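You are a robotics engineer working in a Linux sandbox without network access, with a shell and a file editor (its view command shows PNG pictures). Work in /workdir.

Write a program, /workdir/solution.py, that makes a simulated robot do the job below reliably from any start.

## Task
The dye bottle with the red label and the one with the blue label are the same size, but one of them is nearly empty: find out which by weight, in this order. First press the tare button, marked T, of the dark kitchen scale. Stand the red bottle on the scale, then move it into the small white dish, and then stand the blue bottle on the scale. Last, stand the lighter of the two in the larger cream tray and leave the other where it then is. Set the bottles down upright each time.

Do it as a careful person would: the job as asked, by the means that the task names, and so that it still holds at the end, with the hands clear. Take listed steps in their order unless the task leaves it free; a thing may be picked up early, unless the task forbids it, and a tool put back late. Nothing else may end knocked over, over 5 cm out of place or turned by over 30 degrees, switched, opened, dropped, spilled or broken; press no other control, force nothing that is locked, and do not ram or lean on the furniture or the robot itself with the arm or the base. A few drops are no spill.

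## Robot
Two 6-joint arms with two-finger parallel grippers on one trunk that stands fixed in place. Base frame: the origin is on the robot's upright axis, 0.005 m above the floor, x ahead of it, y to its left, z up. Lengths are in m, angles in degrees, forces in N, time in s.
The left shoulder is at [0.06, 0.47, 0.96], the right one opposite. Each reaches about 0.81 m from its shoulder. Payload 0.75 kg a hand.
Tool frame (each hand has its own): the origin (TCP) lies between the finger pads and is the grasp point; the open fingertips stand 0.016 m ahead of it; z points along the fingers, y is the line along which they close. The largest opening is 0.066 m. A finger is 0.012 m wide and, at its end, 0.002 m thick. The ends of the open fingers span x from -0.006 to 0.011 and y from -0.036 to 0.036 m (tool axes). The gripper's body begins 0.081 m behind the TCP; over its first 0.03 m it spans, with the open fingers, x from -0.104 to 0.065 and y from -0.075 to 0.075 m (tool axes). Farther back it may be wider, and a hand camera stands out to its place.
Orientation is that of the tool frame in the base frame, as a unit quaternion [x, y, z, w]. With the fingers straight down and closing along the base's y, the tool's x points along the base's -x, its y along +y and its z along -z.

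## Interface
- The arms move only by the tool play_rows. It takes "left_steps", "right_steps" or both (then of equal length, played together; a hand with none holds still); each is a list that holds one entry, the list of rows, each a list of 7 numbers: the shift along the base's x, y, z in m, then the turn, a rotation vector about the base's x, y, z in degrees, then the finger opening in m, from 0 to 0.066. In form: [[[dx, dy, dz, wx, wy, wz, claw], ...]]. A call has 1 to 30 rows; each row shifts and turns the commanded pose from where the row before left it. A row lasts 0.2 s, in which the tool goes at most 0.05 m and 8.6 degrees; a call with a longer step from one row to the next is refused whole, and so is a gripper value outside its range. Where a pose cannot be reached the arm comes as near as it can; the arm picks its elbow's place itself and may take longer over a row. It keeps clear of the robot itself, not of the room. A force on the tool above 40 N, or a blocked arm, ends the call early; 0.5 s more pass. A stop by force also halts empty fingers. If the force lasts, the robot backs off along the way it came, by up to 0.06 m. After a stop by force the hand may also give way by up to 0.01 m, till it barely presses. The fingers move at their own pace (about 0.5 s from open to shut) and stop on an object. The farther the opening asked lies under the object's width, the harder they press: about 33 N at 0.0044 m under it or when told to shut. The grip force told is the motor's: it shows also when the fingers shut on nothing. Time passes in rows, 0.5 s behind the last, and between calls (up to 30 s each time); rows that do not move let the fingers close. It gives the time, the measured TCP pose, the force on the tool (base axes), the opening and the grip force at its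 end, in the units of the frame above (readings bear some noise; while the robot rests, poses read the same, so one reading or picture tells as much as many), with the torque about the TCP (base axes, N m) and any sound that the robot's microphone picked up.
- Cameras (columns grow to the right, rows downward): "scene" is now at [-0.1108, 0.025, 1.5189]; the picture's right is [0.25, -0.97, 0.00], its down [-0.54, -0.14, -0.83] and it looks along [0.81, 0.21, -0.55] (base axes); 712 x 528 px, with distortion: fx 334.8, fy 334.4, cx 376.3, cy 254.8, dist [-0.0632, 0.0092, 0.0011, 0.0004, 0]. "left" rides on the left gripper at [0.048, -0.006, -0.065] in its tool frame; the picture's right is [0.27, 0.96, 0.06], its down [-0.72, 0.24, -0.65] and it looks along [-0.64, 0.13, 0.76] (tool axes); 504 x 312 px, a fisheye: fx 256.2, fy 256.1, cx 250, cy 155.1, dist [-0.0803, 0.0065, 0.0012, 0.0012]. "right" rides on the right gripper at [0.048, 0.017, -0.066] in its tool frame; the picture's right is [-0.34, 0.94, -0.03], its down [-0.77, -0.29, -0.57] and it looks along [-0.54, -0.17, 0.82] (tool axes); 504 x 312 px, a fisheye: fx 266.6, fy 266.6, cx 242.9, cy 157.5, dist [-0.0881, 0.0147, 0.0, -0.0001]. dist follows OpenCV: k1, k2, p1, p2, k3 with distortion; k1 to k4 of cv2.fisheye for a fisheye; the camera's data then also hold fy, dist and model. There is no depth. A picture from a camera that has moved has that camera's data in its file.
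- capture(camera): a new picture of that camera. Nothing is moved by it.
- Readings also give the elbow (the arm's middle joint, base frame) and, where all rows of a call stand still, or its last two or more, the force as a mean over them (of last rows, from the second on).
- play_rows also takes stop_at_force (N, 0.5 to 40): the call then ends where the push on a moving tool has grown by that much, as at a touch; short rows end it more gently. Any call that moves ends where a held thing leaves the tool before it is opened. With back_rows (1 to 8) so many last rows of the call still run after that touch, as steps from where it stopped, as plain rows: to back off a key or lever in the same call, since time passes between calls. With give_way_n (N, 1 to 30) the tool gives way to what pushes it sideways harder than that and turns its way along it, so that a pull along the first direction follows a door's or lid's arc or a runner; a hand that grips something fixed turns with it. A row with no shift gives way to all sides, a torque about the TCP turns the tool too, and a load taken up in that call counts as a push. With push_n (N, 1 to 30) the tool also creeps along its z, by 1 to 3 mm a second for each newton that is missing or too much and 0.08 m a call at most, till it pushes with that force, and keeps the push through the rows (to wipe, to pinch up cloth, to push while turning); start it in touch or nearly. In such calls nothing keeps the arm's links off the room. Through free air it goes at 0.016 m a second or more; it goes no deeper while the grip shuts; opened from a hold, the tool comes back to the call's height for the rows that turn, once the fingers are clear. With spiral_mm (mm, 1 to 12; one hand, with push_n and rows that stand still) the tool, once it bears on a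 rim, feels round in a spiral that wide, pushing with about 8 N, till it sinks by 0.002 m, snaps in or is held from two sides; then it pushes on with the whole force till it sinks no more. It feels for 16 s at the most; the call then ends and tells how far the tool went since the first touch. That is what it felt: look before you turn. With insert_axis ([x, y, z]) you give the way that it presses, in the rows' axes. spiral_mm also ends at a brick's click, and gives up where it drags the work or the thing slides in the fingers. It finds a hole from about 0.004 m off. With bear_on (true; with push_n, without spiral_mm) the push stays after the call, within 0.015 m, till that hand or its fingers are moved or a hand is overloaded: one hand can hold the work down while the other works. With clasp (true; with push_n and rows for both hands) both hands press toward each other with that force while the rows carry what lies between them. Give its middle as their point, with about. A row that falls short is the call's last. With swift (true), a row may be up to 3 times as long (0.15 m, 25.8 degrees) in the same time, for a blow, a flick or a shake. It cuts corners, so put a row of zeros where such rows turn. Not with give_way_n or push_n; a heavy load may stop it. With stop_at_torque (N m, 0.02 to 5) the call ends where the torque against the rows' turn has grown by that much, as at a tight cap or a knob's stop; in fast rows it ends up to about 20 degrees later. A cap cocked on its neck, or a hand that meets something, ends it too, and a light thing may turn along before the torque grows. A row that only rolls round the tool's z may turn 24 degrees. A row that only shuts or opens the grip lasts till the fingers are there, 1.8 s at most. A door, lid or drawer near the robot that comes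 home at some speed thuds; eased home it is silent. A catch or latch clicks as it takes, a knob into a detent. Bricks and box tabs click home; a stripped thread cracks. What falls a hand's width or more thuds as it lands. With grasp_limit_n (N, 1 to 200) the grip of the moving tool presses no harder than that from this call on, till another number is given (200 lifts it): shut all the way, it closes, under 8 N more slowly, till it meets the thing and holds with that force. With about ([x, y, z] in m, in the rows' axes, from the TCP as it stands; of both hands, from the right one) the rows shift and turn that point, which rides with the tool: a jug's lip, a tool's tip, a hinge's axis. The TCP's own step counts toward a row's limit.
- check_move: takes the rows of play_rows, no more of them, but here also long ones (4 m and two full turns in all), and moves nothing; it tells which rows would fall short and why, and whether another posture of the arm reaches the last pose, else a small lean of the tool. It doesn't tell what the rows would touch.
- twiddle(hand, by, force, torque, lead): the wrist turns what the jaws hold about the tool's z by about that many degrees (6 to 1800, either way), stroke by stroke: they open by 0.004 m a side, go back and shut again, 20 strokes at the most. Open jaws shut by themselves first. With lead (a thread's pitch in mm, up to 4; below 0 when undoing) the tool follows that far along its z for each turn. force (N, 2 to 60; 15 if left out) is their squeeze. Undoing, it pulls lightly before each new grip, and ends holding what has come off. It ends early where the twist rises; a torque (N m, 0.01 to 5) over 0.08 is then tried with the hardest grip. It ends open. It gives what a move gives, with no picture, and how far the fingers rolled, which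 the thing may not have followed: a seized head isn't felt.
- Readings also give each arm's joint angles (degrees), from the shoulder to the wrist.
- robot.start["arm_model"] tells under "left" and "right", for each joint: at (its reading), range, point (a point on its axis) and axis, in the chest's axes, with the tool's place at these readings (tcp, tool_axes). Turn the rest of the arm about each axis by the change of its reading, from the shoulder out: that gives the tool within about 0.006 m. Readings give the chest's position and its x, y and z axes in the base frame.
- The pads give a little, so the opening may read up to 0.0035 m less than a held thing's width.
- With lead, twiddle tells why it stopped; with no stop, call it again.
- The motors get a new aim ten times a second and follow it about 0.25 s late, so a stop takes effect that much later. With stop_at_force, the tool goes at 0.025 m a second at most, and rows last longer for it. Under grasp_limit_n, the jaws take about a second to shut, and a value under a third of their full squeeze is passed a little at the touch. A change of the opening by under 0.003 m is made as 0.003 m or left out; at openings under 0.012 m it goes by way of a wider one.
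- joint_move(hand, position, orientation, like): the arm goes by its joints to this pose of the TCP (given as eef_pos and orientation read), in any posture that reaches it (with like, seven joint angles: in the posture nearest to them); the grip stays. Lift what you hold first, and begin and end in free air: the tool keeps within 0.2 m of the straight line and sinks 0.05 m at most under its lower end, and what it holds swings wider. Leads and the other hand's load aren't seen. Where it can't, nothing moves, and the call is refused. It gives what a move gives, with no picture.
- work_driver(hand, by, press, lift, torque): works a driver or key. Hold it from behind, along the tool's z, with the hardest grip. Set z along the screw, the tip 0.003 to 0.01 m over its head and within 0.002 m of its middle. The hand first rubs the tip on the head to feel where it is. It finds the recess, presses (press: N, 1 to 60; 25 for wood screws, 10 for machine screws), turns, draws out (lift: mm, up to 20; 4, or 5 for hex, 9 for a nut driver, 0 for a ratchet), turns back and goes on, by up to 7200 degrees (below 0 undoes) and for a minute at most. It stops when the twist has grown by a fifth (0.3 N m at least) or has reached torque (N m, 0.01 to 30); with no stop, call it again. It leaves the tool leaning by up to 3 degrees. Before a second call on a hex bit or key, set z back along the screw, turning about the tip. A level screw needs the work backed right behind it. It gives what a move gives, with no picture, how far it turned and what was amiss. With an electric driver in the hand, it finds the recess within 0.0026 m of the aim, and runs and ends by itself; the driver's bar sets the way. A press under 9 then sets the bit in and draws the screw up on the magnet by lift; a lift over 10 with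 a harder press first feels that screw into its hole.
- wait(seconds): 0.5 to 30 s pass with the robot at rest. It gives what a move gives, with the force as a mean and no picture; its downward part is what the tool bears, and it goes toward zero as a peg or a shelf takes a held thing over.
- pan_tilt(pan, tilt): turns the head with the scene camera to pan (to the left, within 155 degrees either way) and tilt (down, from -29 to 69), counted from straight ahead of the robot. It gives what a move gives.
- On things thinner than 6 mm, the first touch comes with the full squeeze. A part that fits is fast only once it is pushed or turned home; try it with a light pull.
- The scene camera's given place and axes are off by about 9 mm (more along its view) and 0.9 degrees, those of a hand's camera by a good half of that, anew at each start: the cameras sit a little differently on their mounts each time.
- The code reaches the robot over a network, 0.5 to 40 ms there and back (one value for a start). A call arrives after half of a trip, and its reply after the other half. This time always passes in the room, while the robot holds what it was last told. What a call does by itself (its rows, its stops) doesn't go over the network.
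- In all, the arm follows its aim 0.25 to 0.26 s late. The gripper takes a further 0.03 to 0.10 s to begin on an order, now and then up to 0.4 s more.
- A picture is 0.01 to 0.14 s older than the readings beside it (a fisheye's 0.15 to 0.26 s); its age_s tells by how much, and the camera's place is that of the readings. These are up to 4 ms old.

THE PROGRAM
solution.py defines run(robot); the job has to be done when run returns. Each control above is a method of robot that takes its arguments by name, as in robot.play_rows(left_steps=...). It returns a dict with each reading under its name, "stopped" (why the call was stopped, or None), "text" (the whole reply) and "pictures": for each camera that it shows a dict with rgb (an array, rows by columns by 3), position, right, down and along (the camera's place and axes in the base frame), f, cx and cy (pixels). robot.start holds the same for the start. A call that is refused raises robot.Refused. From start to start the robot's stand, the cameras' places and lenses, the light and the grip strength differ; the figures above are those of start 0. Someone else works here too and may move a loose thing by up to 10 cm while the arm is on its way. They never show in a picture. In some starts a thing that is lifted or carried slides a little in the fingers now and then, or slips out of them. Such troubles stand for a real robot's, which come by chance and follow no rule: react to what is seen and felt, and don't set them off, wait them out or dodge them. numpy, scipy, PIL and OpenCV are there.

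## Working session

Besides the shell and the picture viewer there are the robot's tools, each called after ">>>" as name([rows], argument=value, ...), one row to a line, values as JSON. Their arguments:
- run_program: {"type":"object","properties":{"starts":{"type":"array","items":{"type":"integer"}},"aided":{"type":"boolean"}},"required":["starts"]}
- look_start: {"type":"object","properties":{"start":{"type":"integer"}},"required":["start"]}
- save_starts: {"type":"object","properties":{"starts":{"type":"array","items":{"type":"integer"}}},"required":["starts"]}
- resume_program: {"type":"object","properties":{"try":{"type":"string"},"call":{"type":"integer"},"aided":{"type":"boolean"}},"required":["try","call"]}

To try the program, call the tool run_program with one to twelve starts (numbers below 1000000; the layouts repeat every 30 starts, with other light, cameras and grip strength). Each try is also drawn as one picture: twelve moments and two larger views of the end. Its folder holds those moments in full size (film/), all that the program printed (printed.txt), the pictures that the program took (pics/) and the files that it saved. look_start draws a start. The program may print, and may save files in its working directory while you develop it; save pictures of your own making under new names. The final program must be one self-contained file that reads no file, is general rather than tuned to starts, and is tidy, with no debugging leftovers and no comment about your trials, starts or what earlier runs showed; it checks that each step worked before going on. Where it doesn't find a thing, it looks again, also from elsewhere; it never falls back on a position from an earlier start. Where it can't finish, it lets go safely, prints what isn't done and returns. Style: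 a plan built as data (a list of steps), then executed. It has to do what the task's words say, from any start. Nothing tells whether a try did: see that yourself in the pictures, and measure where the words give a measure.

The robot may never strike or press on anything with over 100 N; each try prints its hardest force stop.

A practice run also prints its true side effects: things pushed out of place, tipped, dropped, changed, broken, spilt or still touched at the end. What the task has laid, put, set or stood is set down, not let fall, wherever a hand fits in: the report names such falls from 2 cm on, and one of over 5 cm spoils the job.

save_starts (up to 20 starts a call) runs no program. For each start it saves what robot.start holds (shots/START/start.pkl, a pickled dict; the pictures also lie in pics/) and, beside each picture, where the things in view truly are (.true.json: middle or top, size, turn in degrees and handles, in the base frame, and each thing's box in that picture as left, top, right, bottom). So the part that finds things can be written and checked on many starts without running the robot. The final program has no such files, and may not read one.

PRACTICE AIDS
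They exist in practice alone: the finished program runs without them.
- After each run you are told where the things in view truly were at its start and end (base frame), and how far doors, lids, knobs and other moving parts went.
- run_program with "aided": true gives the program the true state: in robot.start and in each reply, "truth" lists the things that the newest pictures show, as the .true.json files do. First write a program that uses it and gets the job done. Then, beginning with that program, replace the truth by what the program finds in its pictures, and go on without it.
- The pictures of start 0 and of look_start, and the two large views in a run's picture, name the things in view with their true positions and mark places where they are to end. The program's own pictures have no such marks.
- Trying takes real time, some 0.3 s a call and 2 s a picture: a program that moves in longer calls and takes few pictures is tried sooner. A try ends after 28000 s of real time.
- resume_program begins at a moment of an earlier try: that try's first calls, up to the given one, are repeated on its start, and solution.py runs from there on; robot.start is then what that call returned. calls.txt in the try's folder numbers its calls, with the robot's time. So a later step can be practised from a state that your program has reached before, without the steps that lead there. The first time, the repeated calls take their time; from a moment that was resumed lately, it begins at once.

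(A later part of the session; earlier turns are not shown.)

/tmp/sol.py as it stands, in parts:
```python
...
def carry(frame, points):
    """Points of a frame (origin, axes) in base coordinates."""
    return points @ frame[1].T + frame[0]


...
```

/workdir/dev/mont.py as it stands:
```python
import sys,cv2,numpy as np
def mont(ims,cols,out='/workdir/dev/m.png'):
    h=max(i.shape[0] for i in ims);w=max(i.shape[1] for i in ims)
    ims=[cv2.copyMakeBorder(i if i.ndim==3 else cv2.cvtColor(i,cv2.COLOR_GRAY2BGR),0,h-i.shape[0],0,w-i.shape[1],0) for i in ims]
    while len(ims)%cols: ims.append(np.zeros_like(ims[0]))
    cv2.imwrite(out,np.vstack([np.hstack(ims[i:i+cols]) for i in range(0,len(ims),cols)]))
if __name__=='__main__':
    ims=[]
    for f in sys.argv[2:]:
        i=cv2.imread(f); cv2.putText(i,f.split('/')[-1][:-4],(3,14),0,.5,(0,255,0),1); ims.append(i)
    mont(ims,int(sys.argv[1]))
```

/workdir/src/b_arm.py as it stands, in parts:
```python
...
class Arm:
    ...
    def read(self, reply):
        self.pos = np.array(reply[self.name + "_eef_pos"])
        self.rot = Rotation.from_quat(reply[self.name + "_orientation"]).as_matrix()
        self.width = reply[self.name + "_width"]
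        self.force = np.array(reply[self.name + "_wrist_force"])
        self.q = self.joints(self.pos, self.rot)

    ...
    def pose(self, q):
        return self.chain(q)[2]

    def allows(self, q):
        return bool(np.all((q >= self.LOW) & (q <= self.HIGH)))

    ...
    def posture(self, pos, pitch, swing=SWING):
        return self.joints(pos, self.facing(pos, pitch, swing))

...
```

```bash
cd /workdir && cat src/f_plan.py
```

```text
# ---------------------------------------------------------------------------------------- planning

Way = namedtuple("Way", "cost arm path")
NO_WAY = Way(np.inf, None, [])
SWINGS = (15, 30, 0, 45, -15, -30, -45)
CARRY_HEIGHT, HOVER_HEIGHT = 0.041, 0.031


def box_distance(excess):
    return norm(np.maximum(excess, 0), axis=-1) + np.minimum(excess.max(-1), 0)


def dense(path):
    """A path with further postures at least every five degrees."""
    legs = [np.linspace(a, b, 2 + int(abs(b - a).max() / (5 * DEGREE)))[1:] for a, b in zip(path, path[1:])]
    return [path[0], *itertools.chain(*legs)]


def way_back(rot):
    """The direction in which open fingers leave a cap."""
    return unit(0.8 * UP - rot[:, 2])


class Planner:
    """Chooses arms, postures and paths that are in reach and keep clear of the things."""

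    def __init__(self, world):
        self.world = world

    def gap(self, arm, q, bottle=None, grip=None):
        """The arm's least distance from anything. The fingers may touch the bottle, or carry it in this grip."""
        world = self.world
        middles, radii = arm.balls(q)
        tool, fingers = world.tool(arm, q), len(FINGER_BALLS)
        gripper = fingers + len(BODY_BALLS)
        middles[:gripper] = carry(tool, np.concatenate([FINGER_BALLS, BODY_BALLS])[:, :3])
        if grip:
            cap, axis = grip
            middles = np.r_[middles, carry(tool, np.linspace(cap - axis * 0.02, cap + axis * (FOOT + BODY_RADIUS), 5))]
            radii = np.r_[radii, np.full(5, BODY_RADIUS)]
        low = middles[:, 2] - world.belief.table
        gaps = []
        for name in world.found:
            origin, axes = world.frame(name)
            local = (middles - origin) @ axes
            if name in FLATS:
                low = np.minimum(low, box_distance(abs(local) - [*HALF_SIZE[name], FLAT_HEIGHT]))
            elif name != bottle or not grip:
                radial, height = norm(local[:, :2], axis=1), local[:, 2]
                distance = np.min([box_distance(np.c_[radial - radius, height - top, FOOT - height])
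                                   for radius, top in ((CAP_RADIUS, CAP_HALF), (BODY_RADIUS, SHOULDER / 1.5))], 0)
                gaps.append((distance - radii)[fingers * (name == bottle):].min())
        # The fingers' place is known best, so they may come nearer to the table than the rest.
        low -= radii
        return min([5 * (low[:fingers].min() + 0.005), low[fingers:].min(), *gaps])

    def cost(self, arm, path, bottle=None, grip=None):
        """Grows as the path nears things or the end of the reach; infinite where it can't be gone."""
        if not all(map(arm.allows, path)):
            return np.inf
        gap = min(self.gap(arm, q, bottle, grip) for q in dense(path))
        bend = min(q[2] for q in path) / DEGREE
        return np.inf if gap < 0.006 else max(0.028 - gap, 0)**2 * 2e4 + max(32 - bend, 0) / 8

    def route(self, arm, goal):
        """A path for the empty hand: the direct one if that is clear, else one high over the things."""
        high, over = arm.raised(arm.q), arm.raised(goal)
        enough = min(0.04, self.gap(arm, arm.q) - 0.002, self.gap(arm, goal) - 0.002)
        return max(([goal], [over, goal], [high, over, goal]),
                   key=lambda path: min(enough, *(self.gap(arm, q) for q in dense([arm.q, *path]))))

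    def change_cost(self, arm):
        return 1.0 * (norm(arm.q - arm.parked()) < 0.2) + 0.5 * (arm.name not in self.world.calibrated)

    def press(self):
        """Postures over the tare button: for a first look, for a second, and with the fingertips on it."""
        world, ways = self.world, []
        button = carry(world.frame("scale"), BUTTON)
        for arm, pitch, swing in itertools.product(world.arms, (70, 80, 60, 50, 90), SWINGS):
            rot = arm.facing(button, pitch, swing)
            path = [world.joints(arm, button - rot[:, 2] * FINGERTIP + way_back(rot) * distance, rot)
                    for distance in (0.095, 0.03, 0)]
            cost = abs(pitch - 72) / 10 + abs(swing - SWING) / 15 + self.change_cost(arm) + norm(button - arm.shoulder)
            ways.append(Way(cost + self.cost(arm, path), arm, path))
        return min(ways, key=lambda way: way.cost)

    def grasps(self, name):
        """All ways onto a bottle's cap: postures for a first look, for a second, and for the grip."""
        world = self.world
        cap, axis = world.point_on(name, -0.002), world.axis(name)
        for arm, pitch, swing in itertools.product(world.arms, range(10, 131, 5), SWINGS):
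            along = arm.facing(cap, pitch, swing)[:, 2]
            slant = np.arcsin(np.clip(-along @ axis, -1, 1)) / DEGREE
            if 9 < slant < 66 and (pitch < 90 or not world.upright(name)):
                across = unit(np.cross(along, axis))
                rot = np.transpose([np.cross(across, along), across, along])
                path = [world.joints(arm, cap + way_back(rot) * distance, rot) for distance in (0.075, 0.032, 0)]
                cost = abs(slant - 35) / 10 + abs(swing - SWING) / 15 + self.change_cost(arm)
                cost += min(norm(turn_vector(world.tool(arm)[1] @ rot.T)) * 8, 0.8)
                yield Way(cost + self.cost(arm, path, name), arm, path)

    def holding(self, arm, grip, foot, swing, lean=0.0):
        """The tool's pose that holds a bottle over this point, upright to within lean."""
        cap, axis = grip
        rot = arm.facing(foot, np.arcsin(-axis[2]) / DEGREE, swing)
        tilt = tilt_to(rot @ axis)
        rot = turn(rot[:, 1] * lean) @ turn(-tilt) @ rot
        return foot - rot @ (cap + axis * FOOT), rot

    def lift(self, arm, q, name, grip):
        """From the grip up to carrying height; a bottle that lay is turned upright in the air."""
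        world = self.world
        pos, rot = world.tool(arm, q)
        if (rot @ grip[1])[2] > 0.8:
            rise = CARRY_HEIGHT - FOOT + world.belief.table - carry((pos, rot), grip[0])[2]
            return Way(0, arm, [world.joints(arm, pos + UP * max(rise, 0.02), rot)])
        ways = []
        for (rise, height), swing in itertools.product(((0.06, 0.08), (0.11, 0.1), (0.17, 0.17)), SWINGS):
            foot = pos * LEVEL + UP * (world.belief.table + height)
            path = [world.joints(arm, pos + UP * rise / 2, rot), world.joints(arm, pos + UP * rise, rot),
                    world.joints(arm, *self.holding(arm, grip, foot, swing))]
            ways.append(Way(self.cost(arm, path, name, grip) + 20 * rise + abs(swing - SWING) / 15, arm, path))
        return min(ways, key=lambda way: way.cost)

    def over_table(self, point, margin=0.0):
        """Whether a point lies between things that stand on the table, and so surely over it."""
        places = np.array([self.world.place(name)[:2] for name in self.world.found] + self.world.trodden)
        hull = cv2.convexHull(np.float32(places * 1000))
        return cv2.pointPolygonTest(hull, (1000 * point[0], 1000 * point[1]), True) > -1000 * margin

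    def spots_on(self, target):
        """Points of a flat thing to stand a bottle on, each with its cost. The middle is best, but a bottle
        on the scale should leave room for one that waits in the dish to get to the tray."""
        world, frame = self.world, self.world.frame(target)
        step, count = {"scale": (0.015, 2), "tray": (0.01, 2), "dish": (0.009, 1)}[target]
        middle = PAN if target == "scale" else UP * FLOOR[target]
        room, best = np.subtract(HALF_SIZE[target], BODY_RADIUS + 0.011), 0
        if target == "scale" and any(world.under(world.place(name)) == "dish" for name in world.bottles()):
            passage = (world.place("dish") + world.place("tray")) / 2
            best = unit((carry(frame, middle) - passage) * LEVEL) @ frame[1] * 0.045
        shifts = [np.array([*k, 0]) * step for k in itertools.product(range(-count, count + 1), repeat=2)]
        return [(norm(shift - best) * 2 / step, carry(frame, middle + shift))
                for shift in shifts if np.all(abs(shift[:2]) < room)]

    def free_spots(self, name):
        """Points of the bare table with room for a bottle, each with its cost."""
        world = self.world
        spots = []
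        for shift in itertools.product(np.arange(-0.4, 0.4, 0.015), repeat=2):
            point = world.place("scale") + [*shift, 0]
            if self.over_table(point, 0.01):
                room = min(box_distance(abs((point - world.place(flat)) @ world.frame(flat)[1])[:2] - HALF_SIZE[flat])
                           for flat in world.found.intersection(FLATS)) - BODY_RADIUS
                if room > 0.012:
                    spots.append((max(0.03 - room, 0) * 200 + 15 * norm((point - world.place(name))[:2]), point))
        return spots

    def put(self, arm, q, name, grip, spots, limit=np.inf):
        """The best way to carry a held bottle to just above one of these spots."""
        world, best = self.world, NO_WAY._replace(cost=limit)
        start, start_rot = world.tool(arm, q)
        options = [(cost + abs(swing - SWING) / 15 + lean, spot, swing, lean)
                   for (cost, spot), swing, lean in itertools.product(spots, SWINGS, (0, 4))]
        for cost, spot, swing, lean in sorted(options, key=lambda option: option[0]):
            if cost >= best.cost:
                break
            down, rot = self.holding(arm, grip, spot, swing, lean * DEGREE)
            hover = down + UP * (world.belief.table + HOVER_HEIGHT - spot[2])
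            ends = [world.joints(arm, pos, rot) for pos in (hover, down, down + way_back(rot) * 0.075)]
            cost += self.cost(arm, ends, name)
            span = norm((hover - start) * LEVEL)
            side, spin = unit(np.cross(UP, hover - start)), turn_vector(rot @ start_rot.T)
            end = hover + UP * (CARRY_HEIGHT - HOVER_HEIGHT)
            for extra, bulge, rise in ((0, 0, 0), (2, 0.05, 0), (2, -0.05, 0), (4, 0.1, 0), (4, -0.1, 0), (9, 0, 0.12)):
                if cost + extra >= best.cost:
                    break
                if bulge and not self.over_table((start + end) / 2 + side * bulge, 0.02):
                    continue
                shares = np.linspace(0, 1, 3 + int(span / 0.03))[not rise:] if span > 0.025 else []
                path = [world.joints(arm, start + (end - start) * k + side * bulge * np.sin(np.pi * k) + UP * rise,
                                     turn(spin * k) @ start_rot) for k in shares] + ends[:1]
                twist = abs(np.diff([q, *path], axis=0)).max() / DEGREE
                total = cost + extra + max(twist - 30, 0) / 10 + self.cost(arm, path[:-1] or ends[:1], name, grip) / 2
                if total < best.cost:
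                    best = Way(total, arm, path)
        return best if best.arm else NO_WAY

    def pick(self, name, spots):
        """The best grasp from which the bottle can be lifted and stood on one of these spots."""
        best = NO_WAY
        for cost, arm, path in sorted(self.grasps(name), key=lambda way: way.cost):
            if cost + 1 >= best.cost:
                break
            grip = self.world.grip(name, self.world.tool(arm, path[-1]))
            lift = self.lift(arm, path[-1], name, grip)
            reachable = [spot for spot in spots if norm((spot[1] - arm.shoulder)[:2]) < arm.reach]
            cost += lift.cost
            cost += self.put(arm, lift.path[-1], name, grip, reachable, best.cost - cost).cost if cost < best.cost else 0
            if cost < best.cost:
                best = Way(cost, arm, path)
        return best

    def relay_spots(self, name, target):
        """Free spots from which the arm that is nearer to the target can take the bottle on."""
        world = self.world
        arm = min(world.arms, key=lambda arm: norm(world.place(target) - arm.shoulder))
        spots = self.free_spots(name)
        for x, y in itertools.product(np.linspace(-0.048, 0.048, 5), np.linspace(-0.075, 0.075, 7)):
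            if norm(BUTTON[:2] - [x, y]) > BODY_RADIUS + 0.018:
                point = carry(world.frame("scale"), np.array([x, y, FLAT_HEIGHT]))
                room = min(norm((point - world.place(other))[:2]) for other in world.bottles() - {name})
                spots.append((2 + max(0.12 - room, 0) * 300, point))
        spare = [arm.reach - norm((spot - arm.shoulder)[:2]) for _, spot in spots]
        return [(cost + max(0.08 - more, 0) * 100, spot) for (cost, spot), more in zip(spots, spare) if more > 0.03]

    def vantages(self, point, height):
        """Ways to postures from which a hand's camera looks at a point over its fingers, the best first."""
        world, ways = self.world, []
        for arm, pitch, swing in itertools.product(world.arms, (50, 35, 20), (15, -20)):
            rot = arm.facing(point, pitch, swing)
            back = (height + 0.075) / np.tan((pitch + 27) * DEGREE) - 0.02
            q = world.joints(arm, point + UP * height - unit(rot[:, 2] * LEVEL) * back, rot)
            ways.append(Way(self.cost(arm, [q]) + self.change_cost(arm) + (50 - pitch) / 20 + (swing < 0), arm, [q]))
        return sorted((way for way in ways if way.cost < 4), key=lambda way: way.cost)

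    def backdrops(self, arm, view):
        """Postures in which the hand's camera has the bright table behind both fingers, the best first."""
        world, ways = self.world, []
        bright = cv2.blur(np.float32(view.clear & view.coloured["dish"]), (21, 21))
        for shift, pitch, swing in itertools.product([0, *ring(0.1, 0, 6), *ring(0.2, 0, 10)], (5, 25), (20, -20, -45)):
            pos = world.place("scale") + shift + UP * (0.29 - 0.002 * pitch)
            q = arm.posture(pos, pitch, swing)
            eye = carry(arm.pose(q), BODY_BALLS[-1, :3])
            rays = carry(arm.pose(q), finger_edges(OPEN)[:, :3]) - eye
            ground = eye + rays * (world.belief.table - eye[2]) / rays[:, 2:]
            dark = 1 - sample(bright, view.project(ground)).mean()
            ways.append(Way(self.cost(arm, [q]) + 10 * dark + 0.3 * norm(q - arm.q) + 2 * (not self.over_table(
                ground.mean(0), 0.15)), arm, [q]))
        return sorted((way for way in ways if way.cost < np.inf), key=lambda way: way.cost)
```

```bash
cd /workdir && cat src/g_job.py; cat dev/devtail.py dev/build.py dev/o.sh
```

```text
# --------------------------------------------------------------------------------------- the robot

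class Body:
    """Moves the arms and takes the pictures."""

    def __init__(self, robot):
        self.robot = robot
        self.arms = {name: Arm(name, robot.start) for name in ("left", "right")}
        self.world = World(list(self.arms.values()))
        self.planner = Planner(self.world)
        self.views = {}
        self.fresh = set()
        self.heard = ""
        for name, arm in self.arms.items():
            if name in robot.start["pictures"]:
                self.world.see_fingers(View(name, robot.start["pictures"][name], arm))

    def follow(self, arm, path, step=0.03, rest=0):
        """Go through these postures, at most one step a row, then stand still for some rows."""
        rows = arm.rows(path, step) + [[0.0] * 6 + [arm.claw]] * rest
        self.fresh = set()
        for first in range(0, len(rows), 30):
            reply = self.robot.play_rows(**{arm.name + "_steps": [rows[first:first + 30]]})
            for each in self.arms.values():
                each.read(reply)
            self.heard += str(reply.get("heard", ""))
            short = "out of reach" in reply["text"]
            debug("   go", arm.name, len(rows), (arm.pos - arm.pose(path[-1])[0]) * 1000 if len(path) else "", arm.force, arm.width, reply["stopped"] or "", "SHORT" * short, reply.get("heard", ""))  #DEV
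            if reply["stopped"] or short:
                arm.resync()
            if self.world.held and arm.claw == 0 and arm.width < 1.3 * CAP_RADIUS:
                self.let_fall(arm)
                raise Failed("the bottle slipped out of the fingers")
            if reply["stopped"]:
                raise Failed(f"the {arm.name} arm was stopped: {reply['stopped']}")
            if short:
                break

    def let_fall(self, arm):
        """Note that the hand no longer carries its bottle."""
        for name in list(self.world.held):
            self.world.ride(name, arm)
            del self.world.held[name]

    def settle(self, arm, q, lever=(0, 0, 0), weights=1):
        """Correct the soft arm until this point of the tool is where the posture has it."""
        for _ in range(5):
            miss = norm(arm.miss(q, np.array(lever)) * weights)
            if miss < 0.002:
                return
            self.follow(arm, [q], 0.015)
        if miss > 0.008:
            raise Failed(f"the {arm.name} arm doesn't get where it should")

    def travel(self, arm, q):
        """Take the empty hand to a posture, with the other arm out of the way."""
        self.park(*(other for other in self.arms.values() if other is not arm))
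        self.follow(arm, self.planner.route(arm, q), rest=1)

    def park(self, *arms):
        for arm in arms:
            if norm(arm.q - arm.parked()) > 0.2:
                self.follow(arm, self.planner.route(arm, arm.parked()))

    def withdraw(self, arm):
        """Open the fingers and take them up and back."""
        arm.claw = OPEN
        self.let_fall(arm)
        self.follow(arm, [], rest=3)
        self.follow(arm, [arm.joints(arm.pos + way_back(arm.rot) * distance, arm.rot) for distance in (0.035, 0.075)],
                    0.02, rest=1)

    def look(self, camera, *wanted):
        """Take a picture and give the things that it shows. Bottles are always sought."""
        picture = self.robot.capture(camera=camera)["pictures"][camera]
        self.views[camera] = View(camera, picture, self.arms.get(camera))
        seen = self.world.observe(self.views[camera], {*wanted, *BOTTLES})
        report(self, camera, seen, wanted)  #DEV
        self.fresh |= seen
        return seen

    def turn_head(self, pan, tilt):
        self.robot.pan_tilt(pan=float(pan), tilt=float(np.clip(tilt, 0, 65)))
        self.world.belief.loosen(("scene", "mount"), World.HEAD / 3)

    def viewpoints(self, name):
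        """Bring one camera after another to where it may see a thing, and give its name."""
        world = self.world
        yield "scene"
        self.park(*self.arms.values())
        yield "scene"
        if "scale" in world.found:
            places = [world.place(other) for other in ({name} & world.found or world.found)]
            sight = np.mean(places, 0) - self.views["scene"].pos
            self.turn_head(heading(sight) / DEGREE, np.arcsin(-unit(sight)[2]) / DEGREE)
            yield "scene"
            for height in (0.22, 0.3):
                for way in self.planner.vantages(np.mean(places, 0) * LEVEL + UP * world.belief.table, height)[:3]:
                    self.travel(way.arm, way.path[0])
                    yield way.arm.name
            self.park(*self.arms.values())
        for pan, tilt in ((-40, 40), (40, 40), (0, 25), (0, 45)):
            self.turn_head(pan, tilt)
            yield "scene"

    def find(self, *names):
        """Look, also from elsewhere, until each of these things has been seen anew."""
        missing = set(names) - self.fresh
        for name in names:
            cameras = self.viewpoints(name)
            while name in missing:
                camera = next(cameras, None)
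                if camera is None:
                    raise Failed(f"can't find the {name}" + " bottle" * (name in BOTTLES))
                missing -= self.look(camera, *FLATS)

    def calibrate(self, arm):
        """Let a hand's camera see its own fingertips, once."""
        if arm.name not in self.world.calibrated:
            for way in self.planner.backdrops(arm, self.views["scene"])[:16:2]:
                self.travel(arm, way.path[0])
                self.look(arm.name, *FLATS)
                if arm.name in self.world.calibrated:
                    return
            raise Failed(f"the {arm.name} camera doesn't see its fingers")

    def approach(self, name, plan):
        """Come up to a thing in stages, looking at each one and planning anew. Gives the way to finish."""
        way, stage = plan(), 0
        for _ in range(10):
            if way.cost == np.inf:
                raise Failed(f"there is no clear way to the {name}" + " bottle" * (name in BOTTLES))
            arm = way.arm
            debug("  way", name, arm.name, round(way.cost, 1), way.path[-1] / DEGREE, "pitch", np.arcsin(-arm.pose(way.path[-1])[1][2, 2]) // DEGREE)  #DEV
            if arm.name not in self.world.calibrated:
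                self.calibrate(arm)
                way = plan()
                continue
            if stage:
                self.follow(arm, [way.path[1]], 0.02, rest=1)
            else:
                self.travel(arm, way.path[0])
            seen = name in self.look(arm.name, name)
            if not seen:
                self.find(name)
            way = plan()
            there = way.arm is arm and norm(arm.pose(way.path[stage])[0] - arm.pos) < (0.012 if stage else 0.025)
            there = there and abs(way.path[stage] - arm.q).max() < 20 * DEGREE
            if there and stage:
                return way
            if there and not seen:
                raise Failed(f"the {arm.name} camera doesn't show the {name}" + " bottle" * (name in BOTTLES))
            stage = int(there)
        raise Failed(f"the hand doesn't come to rest at the {name}" + " bottle" * (name in BOTTLES))


# ----------------------------------------------------------------------------------------- the job

class Job(Body):
    """The steps of the job. Each checks its own outcome and raises Failed if that is amiss."""

    def __init__(self, robot):
        super().__init__(robot)
        self.grams = {}
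        self.homes = {}

    def survey(self):
        self.park(*self.arms.values())
        self.find("scale", "red", "blue", "tray")

    def stand_up(self):
        """Stand a bottle that lies, or that bears on the scale, on the bare table."""
        world = self.world

        def amiss(name):
            return not world.upright(name) or world.under(world.point_on(name, FOOT)) == "scale"

        for name in ("red", "blue"):
            self.find(name)
            if amiss(name):
                self.move(name, lambda: self.planner.free_spots(name))
                if amiss(name):
                    raise Failed(f"the {name} bottle doesn't stand on the table")

    def tare(self):
        self.find("scale")
        _, arm, path = self.approach("scale", self.planner.press)
        touch, rot = arm.pose(path[-1])
        arm.claw = 0
        self.follow(arm, [], rest=3)
        self.settle(arm, arm.joints(touch + UP * 0.008, rot))
        self.heard, blocked = "", 0
        while blocked < 0.012 and arm.pos[2] > touch[2] - 0.01:
            clicked, height = "click" in self.heard, arm.pos[2] - 0.003
            self.follow(arm, [arm.joints(np.r_[touch[:2], height - 0.002 * clicked], rot)], 0.01)
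            blocked = max(blocked + arm.pos[2] - height, 0)
            debug("   press", (arm.pos - touch) * 1000, round(blocked * 1000))  #DEV
            if clicked:
                break
        self.follow(arm, [path[1]], 0.02)
        arm.claw = OPEN
        self.follow(arm, [path[0]], 0.02, rest=2)
        if "click" not in self.heard or abs(self.display()) > 1:
            raise Failed("the tare button didn't take")

    def display(self):
        """Read the scale with a hand's camera, until two pictures agree."""
        world, readings = self.world, []

        def cameras():
            arm = min(self.arms.values(), key=lambda arm: norm(arm.pos - world.place("scale")))
            yield arm.name
            for height in (0.15, 0.11, 0.19):
                self.find("scale")
                for way in self.planner.vantages(carry(world.frame("scale"), DISPLAY), height)[:2]:
                    self.travel(way.arm, way.path[0])
                    yield way.arm.name

        for camera in cameras():
            for _ in range(3):
                if "scale" not in self.look(camera, "scale"):
                    break
                world.mask(self.views[camera], "scale")
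                grams = read_display(self.views[camera], world.frame("scale"))
                if grams is None:
                    break
                if readings and abs(grams - readings[-1]) <= 1:
                    return grams
                readings.append(grams)
                self.robot.wait(seconds=0.5)
        raise Failed("can't read the scale")

    def weigh(self, name):
        self.stand(name, "scale")
        self.grams[name] = self.display()
        if self.grams[name] < 5:
            raise Failed(f"the scale doesn't show the {name} bottle's weight")
        print(f"The {name} bottle weighs {self.grams[name]} g.")

    def stand(self, name, target):
        world, planner = self.world, self.planner
        self.find(name, target)
        if planner.pick(name, planner.spots_on(target)).cost == np.inf:
            self.move(name, lambda: planner.relay_spots(name, target))
        self.move(name, lambda: planner.spots_on(target), target)
        self.find(name, target)
        if not world.stands_in(name, target):
            raise Failed(f"the {name} bottle doesn't stand well on the {target}")
        self.homes[name] = target

    def stand_lighter(self, target):
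        self.stand(min(self.grams, key=self.grams.get), target)

    def move(self, name, spots, target=None):
        """Take a bottle by its cap, stand it on one of the spots, and look at it."""
        arm = self.pick(name, spots)
        self.put(arm, name, spots, target)
        self.look("scene", *FLATS)
        if not {name, target} - {None} <= self.fresh:
            self.look(arm.name, *FLATS)
        self.find(name)

    def pick(self, name, spots):
        world = self.world
        _, arm, path = self.approach(name, lambda: self.planner.pick(name, spots()))
        self.settle(arm, path[-1])
        grip = world.grip(name, world.tool(arm))
        arm.claw = 0
        self.follow(arm, [], rest=4)
        report(self, "shut", {name}, ())  #DEV
        if abs(arm.width - 2 * CAP_RADIUS) > 0.009:
            raise Failed(f"the fingers missed the {name} bottle's cap")
        world.trodden.append(world.place(name)[:2])
        world.held[name] = grip[0] * [1, 0, 1], grip[1]
        self.follow(arm, self.planner.lift(arm, arm.q, name, world.held[name]).path, 0.015, rest=1)
        return arm

    def put(self, arm, name, spots, target):
        """Carry the held bottle until it is seen right over a spot, set it down and let go."""
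        world = self.world
        for _ in range(8):
            world.ride(name, arm)
            seen = self.look(arm.name, target) | self.look("scene", *FLATS)
            if name in seen:
                world.held[name] = world.grip(name, world.tool(arm))
            cap, axis = world.held[name]
            way = self.planner.put(arm, arm.q, name, world.held[name], spots())
            if way.cost == np.inf:
                raise Failed(f"there is no clear way to set the {name} bottle down")
            foot = cap + axis * FOOT
            miss = max(norm(arm.miss(way.path[-1], point) * LEVEL) for point in (cap, foot))
            debug("  put", name, target, "seen" if target in seen else "UNSEEN", round(way.cost, 1), "miss", round(miss * 1000), cap * 1000, axis / DEGREE)  #DEV
            self.follow(arm, way.path, 0.022, rest=1)
            self.settle(arm, way.path[-1], foot, (0.7, 0.7, 0.4))
            if miss < 0.007 and self.lower(arm, way.path[-1], foot):
                self.withdraw(arm)
                return
        raise Failed(f"the {name} bottle doesn't come to rest over its place")

    def lower(self, arm, hover, foot):
        """Go down in small steps until the bottle's foot bears. If that is too high up, go back and say so."""
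        world = self.world
        pos, rot = arm.pose(hover)
        floor = world.belief.table + FLOOR.get(world.under(carry(world.tool(arm), foot)), 0)
        lags = []
        for _ in range(20):
            goal = arm.pos[2] - 0.004
            self.follow(arm, [arm.joints(np.r_[pos[:2], goal], rot)], 0.008)
            lags.append(arm.pos[2] - goal)
            height = carry(world.tool(arm), foot)[2] - floor
            debug("   lower", round(height * 1000, 1), round(lags[-1] * 1000, 1))  #DEV
            if height < -0.006 or height < 0.009 and sum(lags[-3:]) > 0.004 + 0.6 * height:
                return True
            if sum(lags[-4:]) > 0.013:
                break
        self.follow(arm, [hover], 0.015, rest=1)
        return False

    def finish(self):
        """Clear the hands and see that the outcome holds."""
        self.park(*self.arms.values())
        name = min(self.grams, key=self.grams.get)
        self.find(name, "tray")
        if not self.world.stands_in(name, "tray"):
            self.stand(name, "tray")
            self.park(*self.arms.values())

    def recover(self):
        """After a mishap: set down what is held, open the hands and take them out of the way."""
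        for arm in self.arms.values():
            for name in list(self.world.held) if arm.claw == 0 else []:
                cap, axis = self.world.held[name]
                with contextlib.suppress(Failed):
                    self.put(arm, name, lambda: self.planner.free_spots(name), None)
                with contextlib.suppress(Failed):
                    if self.world.held:
                        self.lower(arm, arm.q, cap + axis * FOOT)
            with contextlib.suppress(Failed):
                if arm.claw == 0 or self.planner.gap(arm, arm.q) < 0.03:
                    self.withdraw(arm)
        with contextlib.suppress(Failed):
            self.park(*self.arms.values())
        self.world.forget()
        self.fresh = set()


PLAN = [
    ("find the things", Job.survey),
    ("have both bottles upright and the scale empty", Job.stand_up),
    ("press the tare button", Job.tare),
    ("stand the red bottle on the scale and read its weight", Job.weigh, "red"),
    ("move the red bottle into the dish", Job.stand, "red", "dish"),
    ("stand the blue bottle on the scale and read its weight", Job.weigh, "blue"),
    ("stand the lighter bottle in the tray", Job.stand_lighter, "tray"),
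    ("clear the hands and check the outcome", Job.finish),
]
ATTEMPTS = 5


def run(robot):
    job = Job(robot)
    for number, (title, action, *arguments) in enumerate(PLAN):
        debug("STEP", title)  #DEV
        for _ in range(ATTEMPTS):
            try:
                action(job, *arguments)
                break
            except Failed as trouble:
                print(f"Trouble with '{title}': {trouble}.")
                debug("TROUBLE", trouble)  #DEV
                job.recover()
        else:
            print("Not done: " + "; ".join(step[0] for step in PLAN[number:]) + ".")
            return
    print("Done.")


import pickle, time, traceback
np.set_printoptions(precision=1, suppress=True, linewidth=220)
_out = None; _truth = []; _t = [0]
_TN = {'scale': 'kitchen scale', 'tray': 'finished work tray', 'dish': 'gem dish'}
def debug(*a): print(*a, file=_out, flush=True)
def report(job, camera, seen, wanted):
    w = job.world; s = ''
    for n in FLATS + BOTTLES:
        if n in seen:
            if n in _TN: L = [(np.array(t['centre']) - [0, 0, .009] if 'centre' in t else np.array(t['top']) - [0, 0, .003], 0) for t in _truth if t['name'] == _TN[n]]
            else: L = [(np.array(t['centre']), t['tilt']) for t in _truth if t['name'] == 'dye bottle cap']
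            L = [l for l in L if n in _TN or norm(l[0] - w.place(n)) < .06]
            s += ' ' + n[0].upper()
            if L:
                p, t = min(L, key=lambda l: norm(l[0] - w.place(n))); s += str(((w.place(n) - p) * 1000).round().astype(int).tolist()).replace(' ', '')
                e = np.degrees(np.arccos(min(w.axis(n)[2], 1)))
                if t or e > 1: s += f't{e:.0f}/{t}'
        elif n in wanted: s += ' no-' + n
    debug(f' look {_t[0]:.0f}s', camera, s, (w.belief.tool_error(camera) * [1e3, 1e3, 1e3, 57, 57, 57]).round().astype(int).tolist() if camera in job.arms else '')
class _Log:
    def __init__(s, r): s._r = r; s.start = r.start; s.Refused = r.Refused; s.log = [('start', {}, r.start)]
    def __getattr__(s, n):
        def f(**k):
            o = getattr(s._r, n)(**k); s.log.append((n + ':', k, o)); _truth[:] = o.get('truth') or []; _t[0] = o.get('time_s', _t[0]); return o
        return f
_run = run
def run(robot):
    global _out
    r = _Log(robot); _out = open('out.txt', 'w')
    try: _run(r)
    except Exception: debug(traceback.format_exc()); print(traceback.format_exc()[-500:])
    finally: pickle.dump(r.log, open('log.pkl', 'wb'))
import sys,glob
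s=''.join(open(f).read() for f in sorted(glob.glob('/workdir/src/*.py')))
if sys.argv[1]=='dev': s+=open('/workdir/dev/devtail.py').read()
else: s=''.join(l for l in s.splitlines(True) if '#DEV' not in l)
open(sys.argv[2] if sys.argv[2:] else '/workdir/solution.py','w').write(s); compile(s,'s','exec')
grep -v "^   go.*  $" /workdir/runs/$1/out.txt | awk '/^   (lower|press)/{printf "%s",$0; p=1; next}{if(p)print ""; p=0; print}' | sed 's/   lower/ L/g; s/   press/ P/g'| cut -c1-220
```

```bash
cd /workdir && python3 - <<'E'
s=open('src/b_arm.py').read()
s=s.replace('''    def allows(self, q):''','''    def miss(self, q, point):
        """How far a point of the tool is from where it would be at this posture."""
        return carry((self.pos, self.rot), point) - carry(self.pose(q), point)

    def allows(self, q):''')
open('src/b_arm.py','w').write(s)
E
cat dev/rp.py; ls runs; for s in 1 18 13 26; do echo == $s; bash dev/o.sh 010_start$s | head -30; done
```

```text
# replay a try's log through the current program (moves are ignored: logged replies are fed in order)
import os,sys; sys.path.insert(0,'/workdir/dev')
os.system('python3 /workdir/dev/build.py dev /tmp/sol.py'); exec(open('/tmp/sol.py').read())
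from mont import mont
def overlay(w,view,pic,names):
    im=pic['rgb'][:,:,::-1].copy(); w.belief.correct(view)
    im=cv2.resize(im,None,fx=2,fy=2)
    for n in list(w.found)+['fingers']*bool(view.arm):
        w.mask(view,'scale' if n=='fingers' else n); f,e,_,_=w.outline(view,n,w.belief)
        for u in view.project(carry(f,e[:,:3])): cv2.circle(im,tuple((u*2+.5).round().astype(int)),1,(0,255,0) if n in names else (0,128,255),-1)
    if not view.arm:
        u=np.clip((view.project(w.place('scale')+[.08,0,.04])*2).astype(int),[504,312],[920,744]); im=im[u[1]-312:u[1]+312,u[0]-504:u[0]+504].copy()
    return im
def replay(run,upto=999,show=()):
    L=pickle.load(open(f'/workdir/runs/{run}/log.pkl','rb'))
    class R: start=L[0][2]
    job=Job(R); w=job.world; k=0; ims=[]
    for n,a,o in L[1:]:
        _truth[:]=o.get('truth') or []; _t[0]=o.get('time_s',_t[0])
        if 'left_eef_pos' in o:
            for arm in job.arms.values():
                was=arm.width; g={b:w.grip(b,w.tool(arm)) for b in w.bottles()}; arm.read(o)
                if was>.045 and .026<arm.width<.045 and g:
                    b=min(g,key=lambda b:norm(g[b][0])); w.held[b]=g[b][0]*[1,0,1],g[b][1]; holder=arm
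                if w.held and arm is holder and not .026<arm.width<.045: job.let_fall(arm)
        if n.startswith('capture'):
            c=a['camera']; R.capture=lambda **kw:o
            if c!='scene':
                for b in w.held: w.ride(b,holder)
            print(k,end=''); seen=job.look(c,*FLATS)
            for b in w.held:
                if b in seen: w.held[b]=w.grip(b,w.tool(holder))
            if k in show: ims.append(overlay(w,job.views[c],o['pictures'][c],seen))
            k+=1
            if k>upto: break
    if ims: mont(ims,min(2,len(ims)))
    return job
_acc=World.accept
def acc(self,view,name,pose,*a,**k):
    r=_acc(self,view,name,pose,*a,**k)
    if name in os.environ.get('DBG',''): print('    ',view.camera,r,self.note,(pose*[1000,1000,1000,57,57,57]).round(),round(getattr(self,'score',0),2) if name in BOTTLES else '')
    return r
World.accept=acc
if __name__=='__main__':
    show=list(map(int,sys.argv[2:])); replay(sys.argv[1],max(show or [999]),show)
002_start18
004_start0
005_start0
005_start1
006_start2
007_start3
007_start4
008_start12
008_start26
008_start28
008_start29
008_start4
008_start5
008_start7
008_start8
009_start0
009_start1
010_start1
010_start13
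010_start18
010_start26
== 1
STEP find the things
    new place scene ('scale', 79, 80, 7, None)
    new place scene ('red', 108, 108, 4, None)
    new place scene ('blue', 108, 108, 5, None)
    new place scene ('yellow', 110, 110, 5, None)
    new place scene ('tray', 56, 56, 2, None)
    new place scene ('dish', 28, 28, 0, None)
 look 19s scene  S T[5,3,-6] D[3,4,-6] R[5,6,-6] B Y[4,4,-6] 
STEP have both bottles upright and the scale empty
STEP press the tare button
  way scale right 2.1 [ 44.2   9.1 106.6   8.7  45.6 156.5] pitch 69.0
 look 38s right  no-scale T[-3,-4,-6] no-dish Y[-6,-4,-6] [3, 1, 0, 0, 2, -5]
  way scale right 0.6 [ 44.9   8.3 107.    7.6  48.2 162.2] pitch 72.0
 look 48s right  S[-4,3,-3] [4, -1, -2, 0, 1, -4]
  way scale right 0.6 [ 45.9   7.3 107.6   7.5  46.7 162.3] pitch 70.0
 look 51s right  S[-3,2,-2] [2, 2, -2, 1, 1, -5]
Traceback (most recent call last):
  File "solution.py", line 1508, in run
    try: _run(r)
         ~~~~^^^
  File "solution.py", line 1467, in run
    action(job, *arguments)
    ~~~~~~^^^^^^^^^^^^^^^^^
  File "solution.py", line 1292, in tare
    self.settle(arm, arm.joints(touch + UP * 0.008, rot))
    ~~~~~~~~~~~^^^^^^^^^^^^^^^^^^^^^^^^^^^^^^^^^^^^^^^^^^
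  File "solution.py", line 1149, in settle
    miss = norm(arm.miss(q, np.array(lever)) * weights)
                ^^^^^^^^
AttributeError: 'Arm' object has no attribute 'miss'
== 18
STEP find the things
    new place scene ('scale', 73, 80, 10, None)
    new place scene ('red', 90, 90, 7, None)
    new place scene ('blue', 108, 108, 7, None)
    new place scene ('yellow', 109, 109, 4, None)
 look 19s scene  S no-tray no-dish R[21,-16,1]t97/98 B Y[13,-9,10] 
 look 19s scene  S no-tray no-dish R[17,-13,4]t97/98 B Y[14,-9,9] 
 look 19s scene  S no-tray no-dish R[16,-11,6]t98/98 B Y[14,-9,9] 
 look 26s scene  S no-tray no-dish R[14,-10,7]t98/98 B Y[14,-9,9] 
    new place right ('tray', 55, 55, 1, None)
 look 31s right  no-scale T[5,-1,3] no-dish R[6,-1,3]t98/98 B[4,-1,3] Y[8,-1,3] [1, -1, 1, -1, 1, -2]
STEP have both bottles upright and the scale empty
  way red right 7.0 [  11.1   36.4   69.4   -4.3   99.  -156.1] pitch 64.0
 look 50s right  no-scale T[-1,-4,1] no-dish R[0,-4,1]t99/98 Y[1,-4,0] [2, -1, 1, 2, 1, -1]
  way red right 7.8 [  12.    36.    71.1   -6.3   98.9 -156.3] pitch 63.0
    new place right ('red', 106, 106, 5, 28)
 look 58s right  R[5,0,9]t99/98 [2, -1, 1, 0, 1, -2]
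  way red right 7.1 [  11.9   35.9   69.3   -5.3  100.  -155.8] pitch 64.0
 look 61s right  R[4,-1,9]t99/98 [2, -1, 1, 0, 0, -1]
Traceback (most recent call last):
  File "solution.py", line 1508, in run
    try: _run(r)
         ~~~~^^^
  File "solution.py", line 1467, in run
    action(job, *arguments)
    ~~~~~~^^^^^^^^^^^^^^^^^
  File "solution.py", line 1282, in stand_up
    self.move(name, lambda: self.planner.free_spots(name))
    ~~~~~~~~~^^^^^^^^^^^^^^^^^^^^^^^^^^^^^^^^^^^^^^^^^^^^^
  File "solution.py", line 1357, in move
== 13
STEP find the things
    new place scene ('scale', 65, 80, 6, None)
    new place scene ('red', 108, 108, 7, None)
    new place scene ('blue', 107, 107, 8, None)
    new place scene ('yellow', 109, 109, 6, None)
    new place scene ('tray', 40, 47, 2, None)
    new place scene ('dish', 35, 41, 2, None)
 look 16s scene  S T[4,-1,-3] D[3,-1,-3] R B Y 
STEP have both bottles upright and the scale empty
STEP press the tare button
  way scale left 1.8 [ -53.3   45.3   51.9   -6.4   63.7 -161. ] pitch 69.0
 look 24s left  S[-2,-1,4] [1, 0, -1, 0, 0, 0]
  way scale left 0.8 [ -53.7   44.4   52.    -7.    64.4 -160.3] pitch 69.0
 look 26s left  S[-2,1,4] [1, -1, 0, 1, -1, 0]
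Traceback (most recent call last):
  File "solution.py", line 1508, in run
    try: _run(r)
         ~~~~^^^
  File "solution.py", line 1467, in run
    action(job, *arguments)
    ~~~~~~^^^^^^^^^^^^^^^^^
  File "solution.py", line 1292, in tare
    self.settle(arm, arm.joints(touch + UP * 0.008, rot))
    ~~~~~~~~~~~^^^^^^^^^^^^^^^^^^^^^^^^^^^^^^^^^^^^^^^^^^
  File "solution.py", line 1149, in settle
    miss = norm(arm.miss(q, np.array(lever)) * weights)
                ^^^^^^^^
AttributeError: 'Arm' object has no attribute 'miss'

== 26
STEP find the things
    new place scene ('scale', 76, 80, 5, None)
    new place scene ('red', 108, 108, 9, None)
    new place scene ('blue', 109, 109, 11, None)
    new place scene ('yellow', 109, 109, 6, None)
    new place scene ('dish', 33, 33, 1, None)
 look 16s scene  S no-tray D[-5,7,-3] R B Y 
 look 16s scene  S no-tray D[-4,7,-3] R B Y 
 look 16s scene  S no-tray D[-4,7,-3] R B Y 
 look 22s scene  S no-tray D[-3,6,-5] R B Y 
    new place left ('tray', 29, 29, 0, None)
 look 28s left  S[-4,3,4] T[-4,3,4] D[-4,3,4] R[-3,2,4] B[-4,3,4] [-1, 0, -1, 1, -1, -2]
STEP have both bottles upright and the scale empty
STEP press the tare button
  way scale left 0.7 [ -46.9   19.3   92.5   -9.9   49.1 -154.1] pitch 69.0
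 look 31s left  S[-3,3,4] B[-3,3,3] [-1, 0, -1, 1, -1, -1]
  way scale left 0.7 [ -46.7   19.3   92.5   -9.9   49.2 -154.5] pitch 69.0
 look 33s left  S[-3,3,3] [-2, 0, -1, 1, -1, -1]
Traceback (most recent call last):
  File "solution.py", line 1508, in run
    try: _run(r)
         ~~~~^^^
  File "solution.py", line 1467, in run
    action(job, *arguments)
    ~~~~~~^^^^^^^^^^^^^^^^^
  File "solution.py", line 1292, in tare
    self.settle(arm, arm.joints(touch + UP * 0.008, rot))
    ~~~~~~~~~~~^^^^^^^^^^^^^^^^^^^^^^^^^^^^^^^^^^^^^^^^^^
  File "solution.py", line 1149, in settle
    miss = norm(arm.miss(q, np.array(lever)) * weights)
```

```bash
cd /workdir && export OMP_NUM_THREADS=1 && DBG=scale,red python3 dev/rp.py 010_start18 4 5 6 7
```

```text
0    new place scene ('scale', 73, 80, 10, None)
     scene True ('scale', 73, 80, 10, None) [ 352. -287.    0.    0.    0. -179.] 
    new place scene ('red', 90, 90, 7, None)
     scene True ('red', 90, 90, 7, None) [ 465. -434.   12.   16.   96.   -0.] 0.88
    new place scene ('blue', 108, 108, 7, None)
    new place scene ('yellow', 109, 109, 4, None)
 look 19s scene  S no-tray no-dish R[21,-16,1]t97/98 B Y[13,-9,10] 
1     scene True ('red', 89, 89, 6, 6) [ 464. -430.   14.   17.   96.   -0.] 0.89
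     scene True ('scale', 69, 72, 8, 8) [ 348. -280.    0.    0.    0. -179.] 
 look 19s scene  S no-tray no-dish R[17,-13,4]t97/98 B Y[14,-9,9] 
2     scene True ('red', 90, 90, 7, 7) [ 465. -431.   14.   17.   97.   -0.] 0.89
     scene True ('scale', 69, 72, 8, 8) [ 348. -280.    0.    0.    0. -179.] 
 look 19s scene  S no-tray no-dish R[16,-11,6]t98/98 B Y[14,-9,9] 
3     scene True ('red', 88, 88, 6, 9) [ 452. -422.   25.   17.   97.   -0.] 0.88
     scene True ('scale', 70, 72, 7, 7) [ 340. -272.    0.    0.    0. -179.] 
 look 26s scene  S no-tray no-dish R[8,-4,5]t98/98 B Y[6,-3,8] 
4     right True ('red', 108, 109, 7, 9) [ 442. -405.   32.   17.   93.   -0.] 0.88
     right False ('scale', 16, 34, 2, None) [ 345. -274.    0.    0.    0. -179.] 
     right False ('scale', 19, 57, 4, None) [ 353. -245.    0.    0.    0. -266.] 
     right False ('scale', 16, 34, 2, None) [ 345. -274.    0.    0.    0. -179.] 
     right False ('scale', 11, 42, 5, None) [ 329. -323.    0.    0.    0.  -24.] 
     right False ('scale', 9, 32, 3, None) [ 263. -311.    0.    0.    0. -337.] 
    new place right ('tray', 55, 55, 1, None)
 look 31s right  no-scale T[3,0,3] no-dish R[4,0,2]t98/98 B[3,0,2] Y[4,0,2] [0, -1, 1, -1, 1, -2]
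5     right True ('red', 89, 89, 4, 9) [ 440. -418.   26.   20.   94.   -0.] 0.95
     right False ('scale', 0, 1, 999, None) [ 340. -275.    0.    0.    0. -179.] 
 look 50s right  no-scale T[-1,-4,1] no-dish R[0,-3,1]t99/98 Y[0,-4,0] [2, 0, 1, 2, 1, -1]
6    new place right ('red', 107, 107, 5, 28)
     right True ('red', 107, 107, 5, 28) [ 441. -410.   38.   18.   97.   -0.] 0.95
     right False ('scale', 6, 17, 2, None) [ 350. -281.    0.    0.    0. -179.] 
     right False ('scale', 15, 43, 6, None) [ 334. -312.    0.    0.    0.  -99.] 
    new place right ('dish', 30, 31, 5, None)
 look 58s right  no-scale no-tray D[1,-3,1] R[6,1,8]t97/98 [2, 0, 0, 1, 2, -1]
7     right True ('red', 101, 101, 5, 6) [ 442. -410.   36.   18.   96.   -0.] 0.94
 look 61s right  no-scale no-tray no-dish R[5,0,8]t97/98 [2, 0, 0, 1, 2, -1]
```

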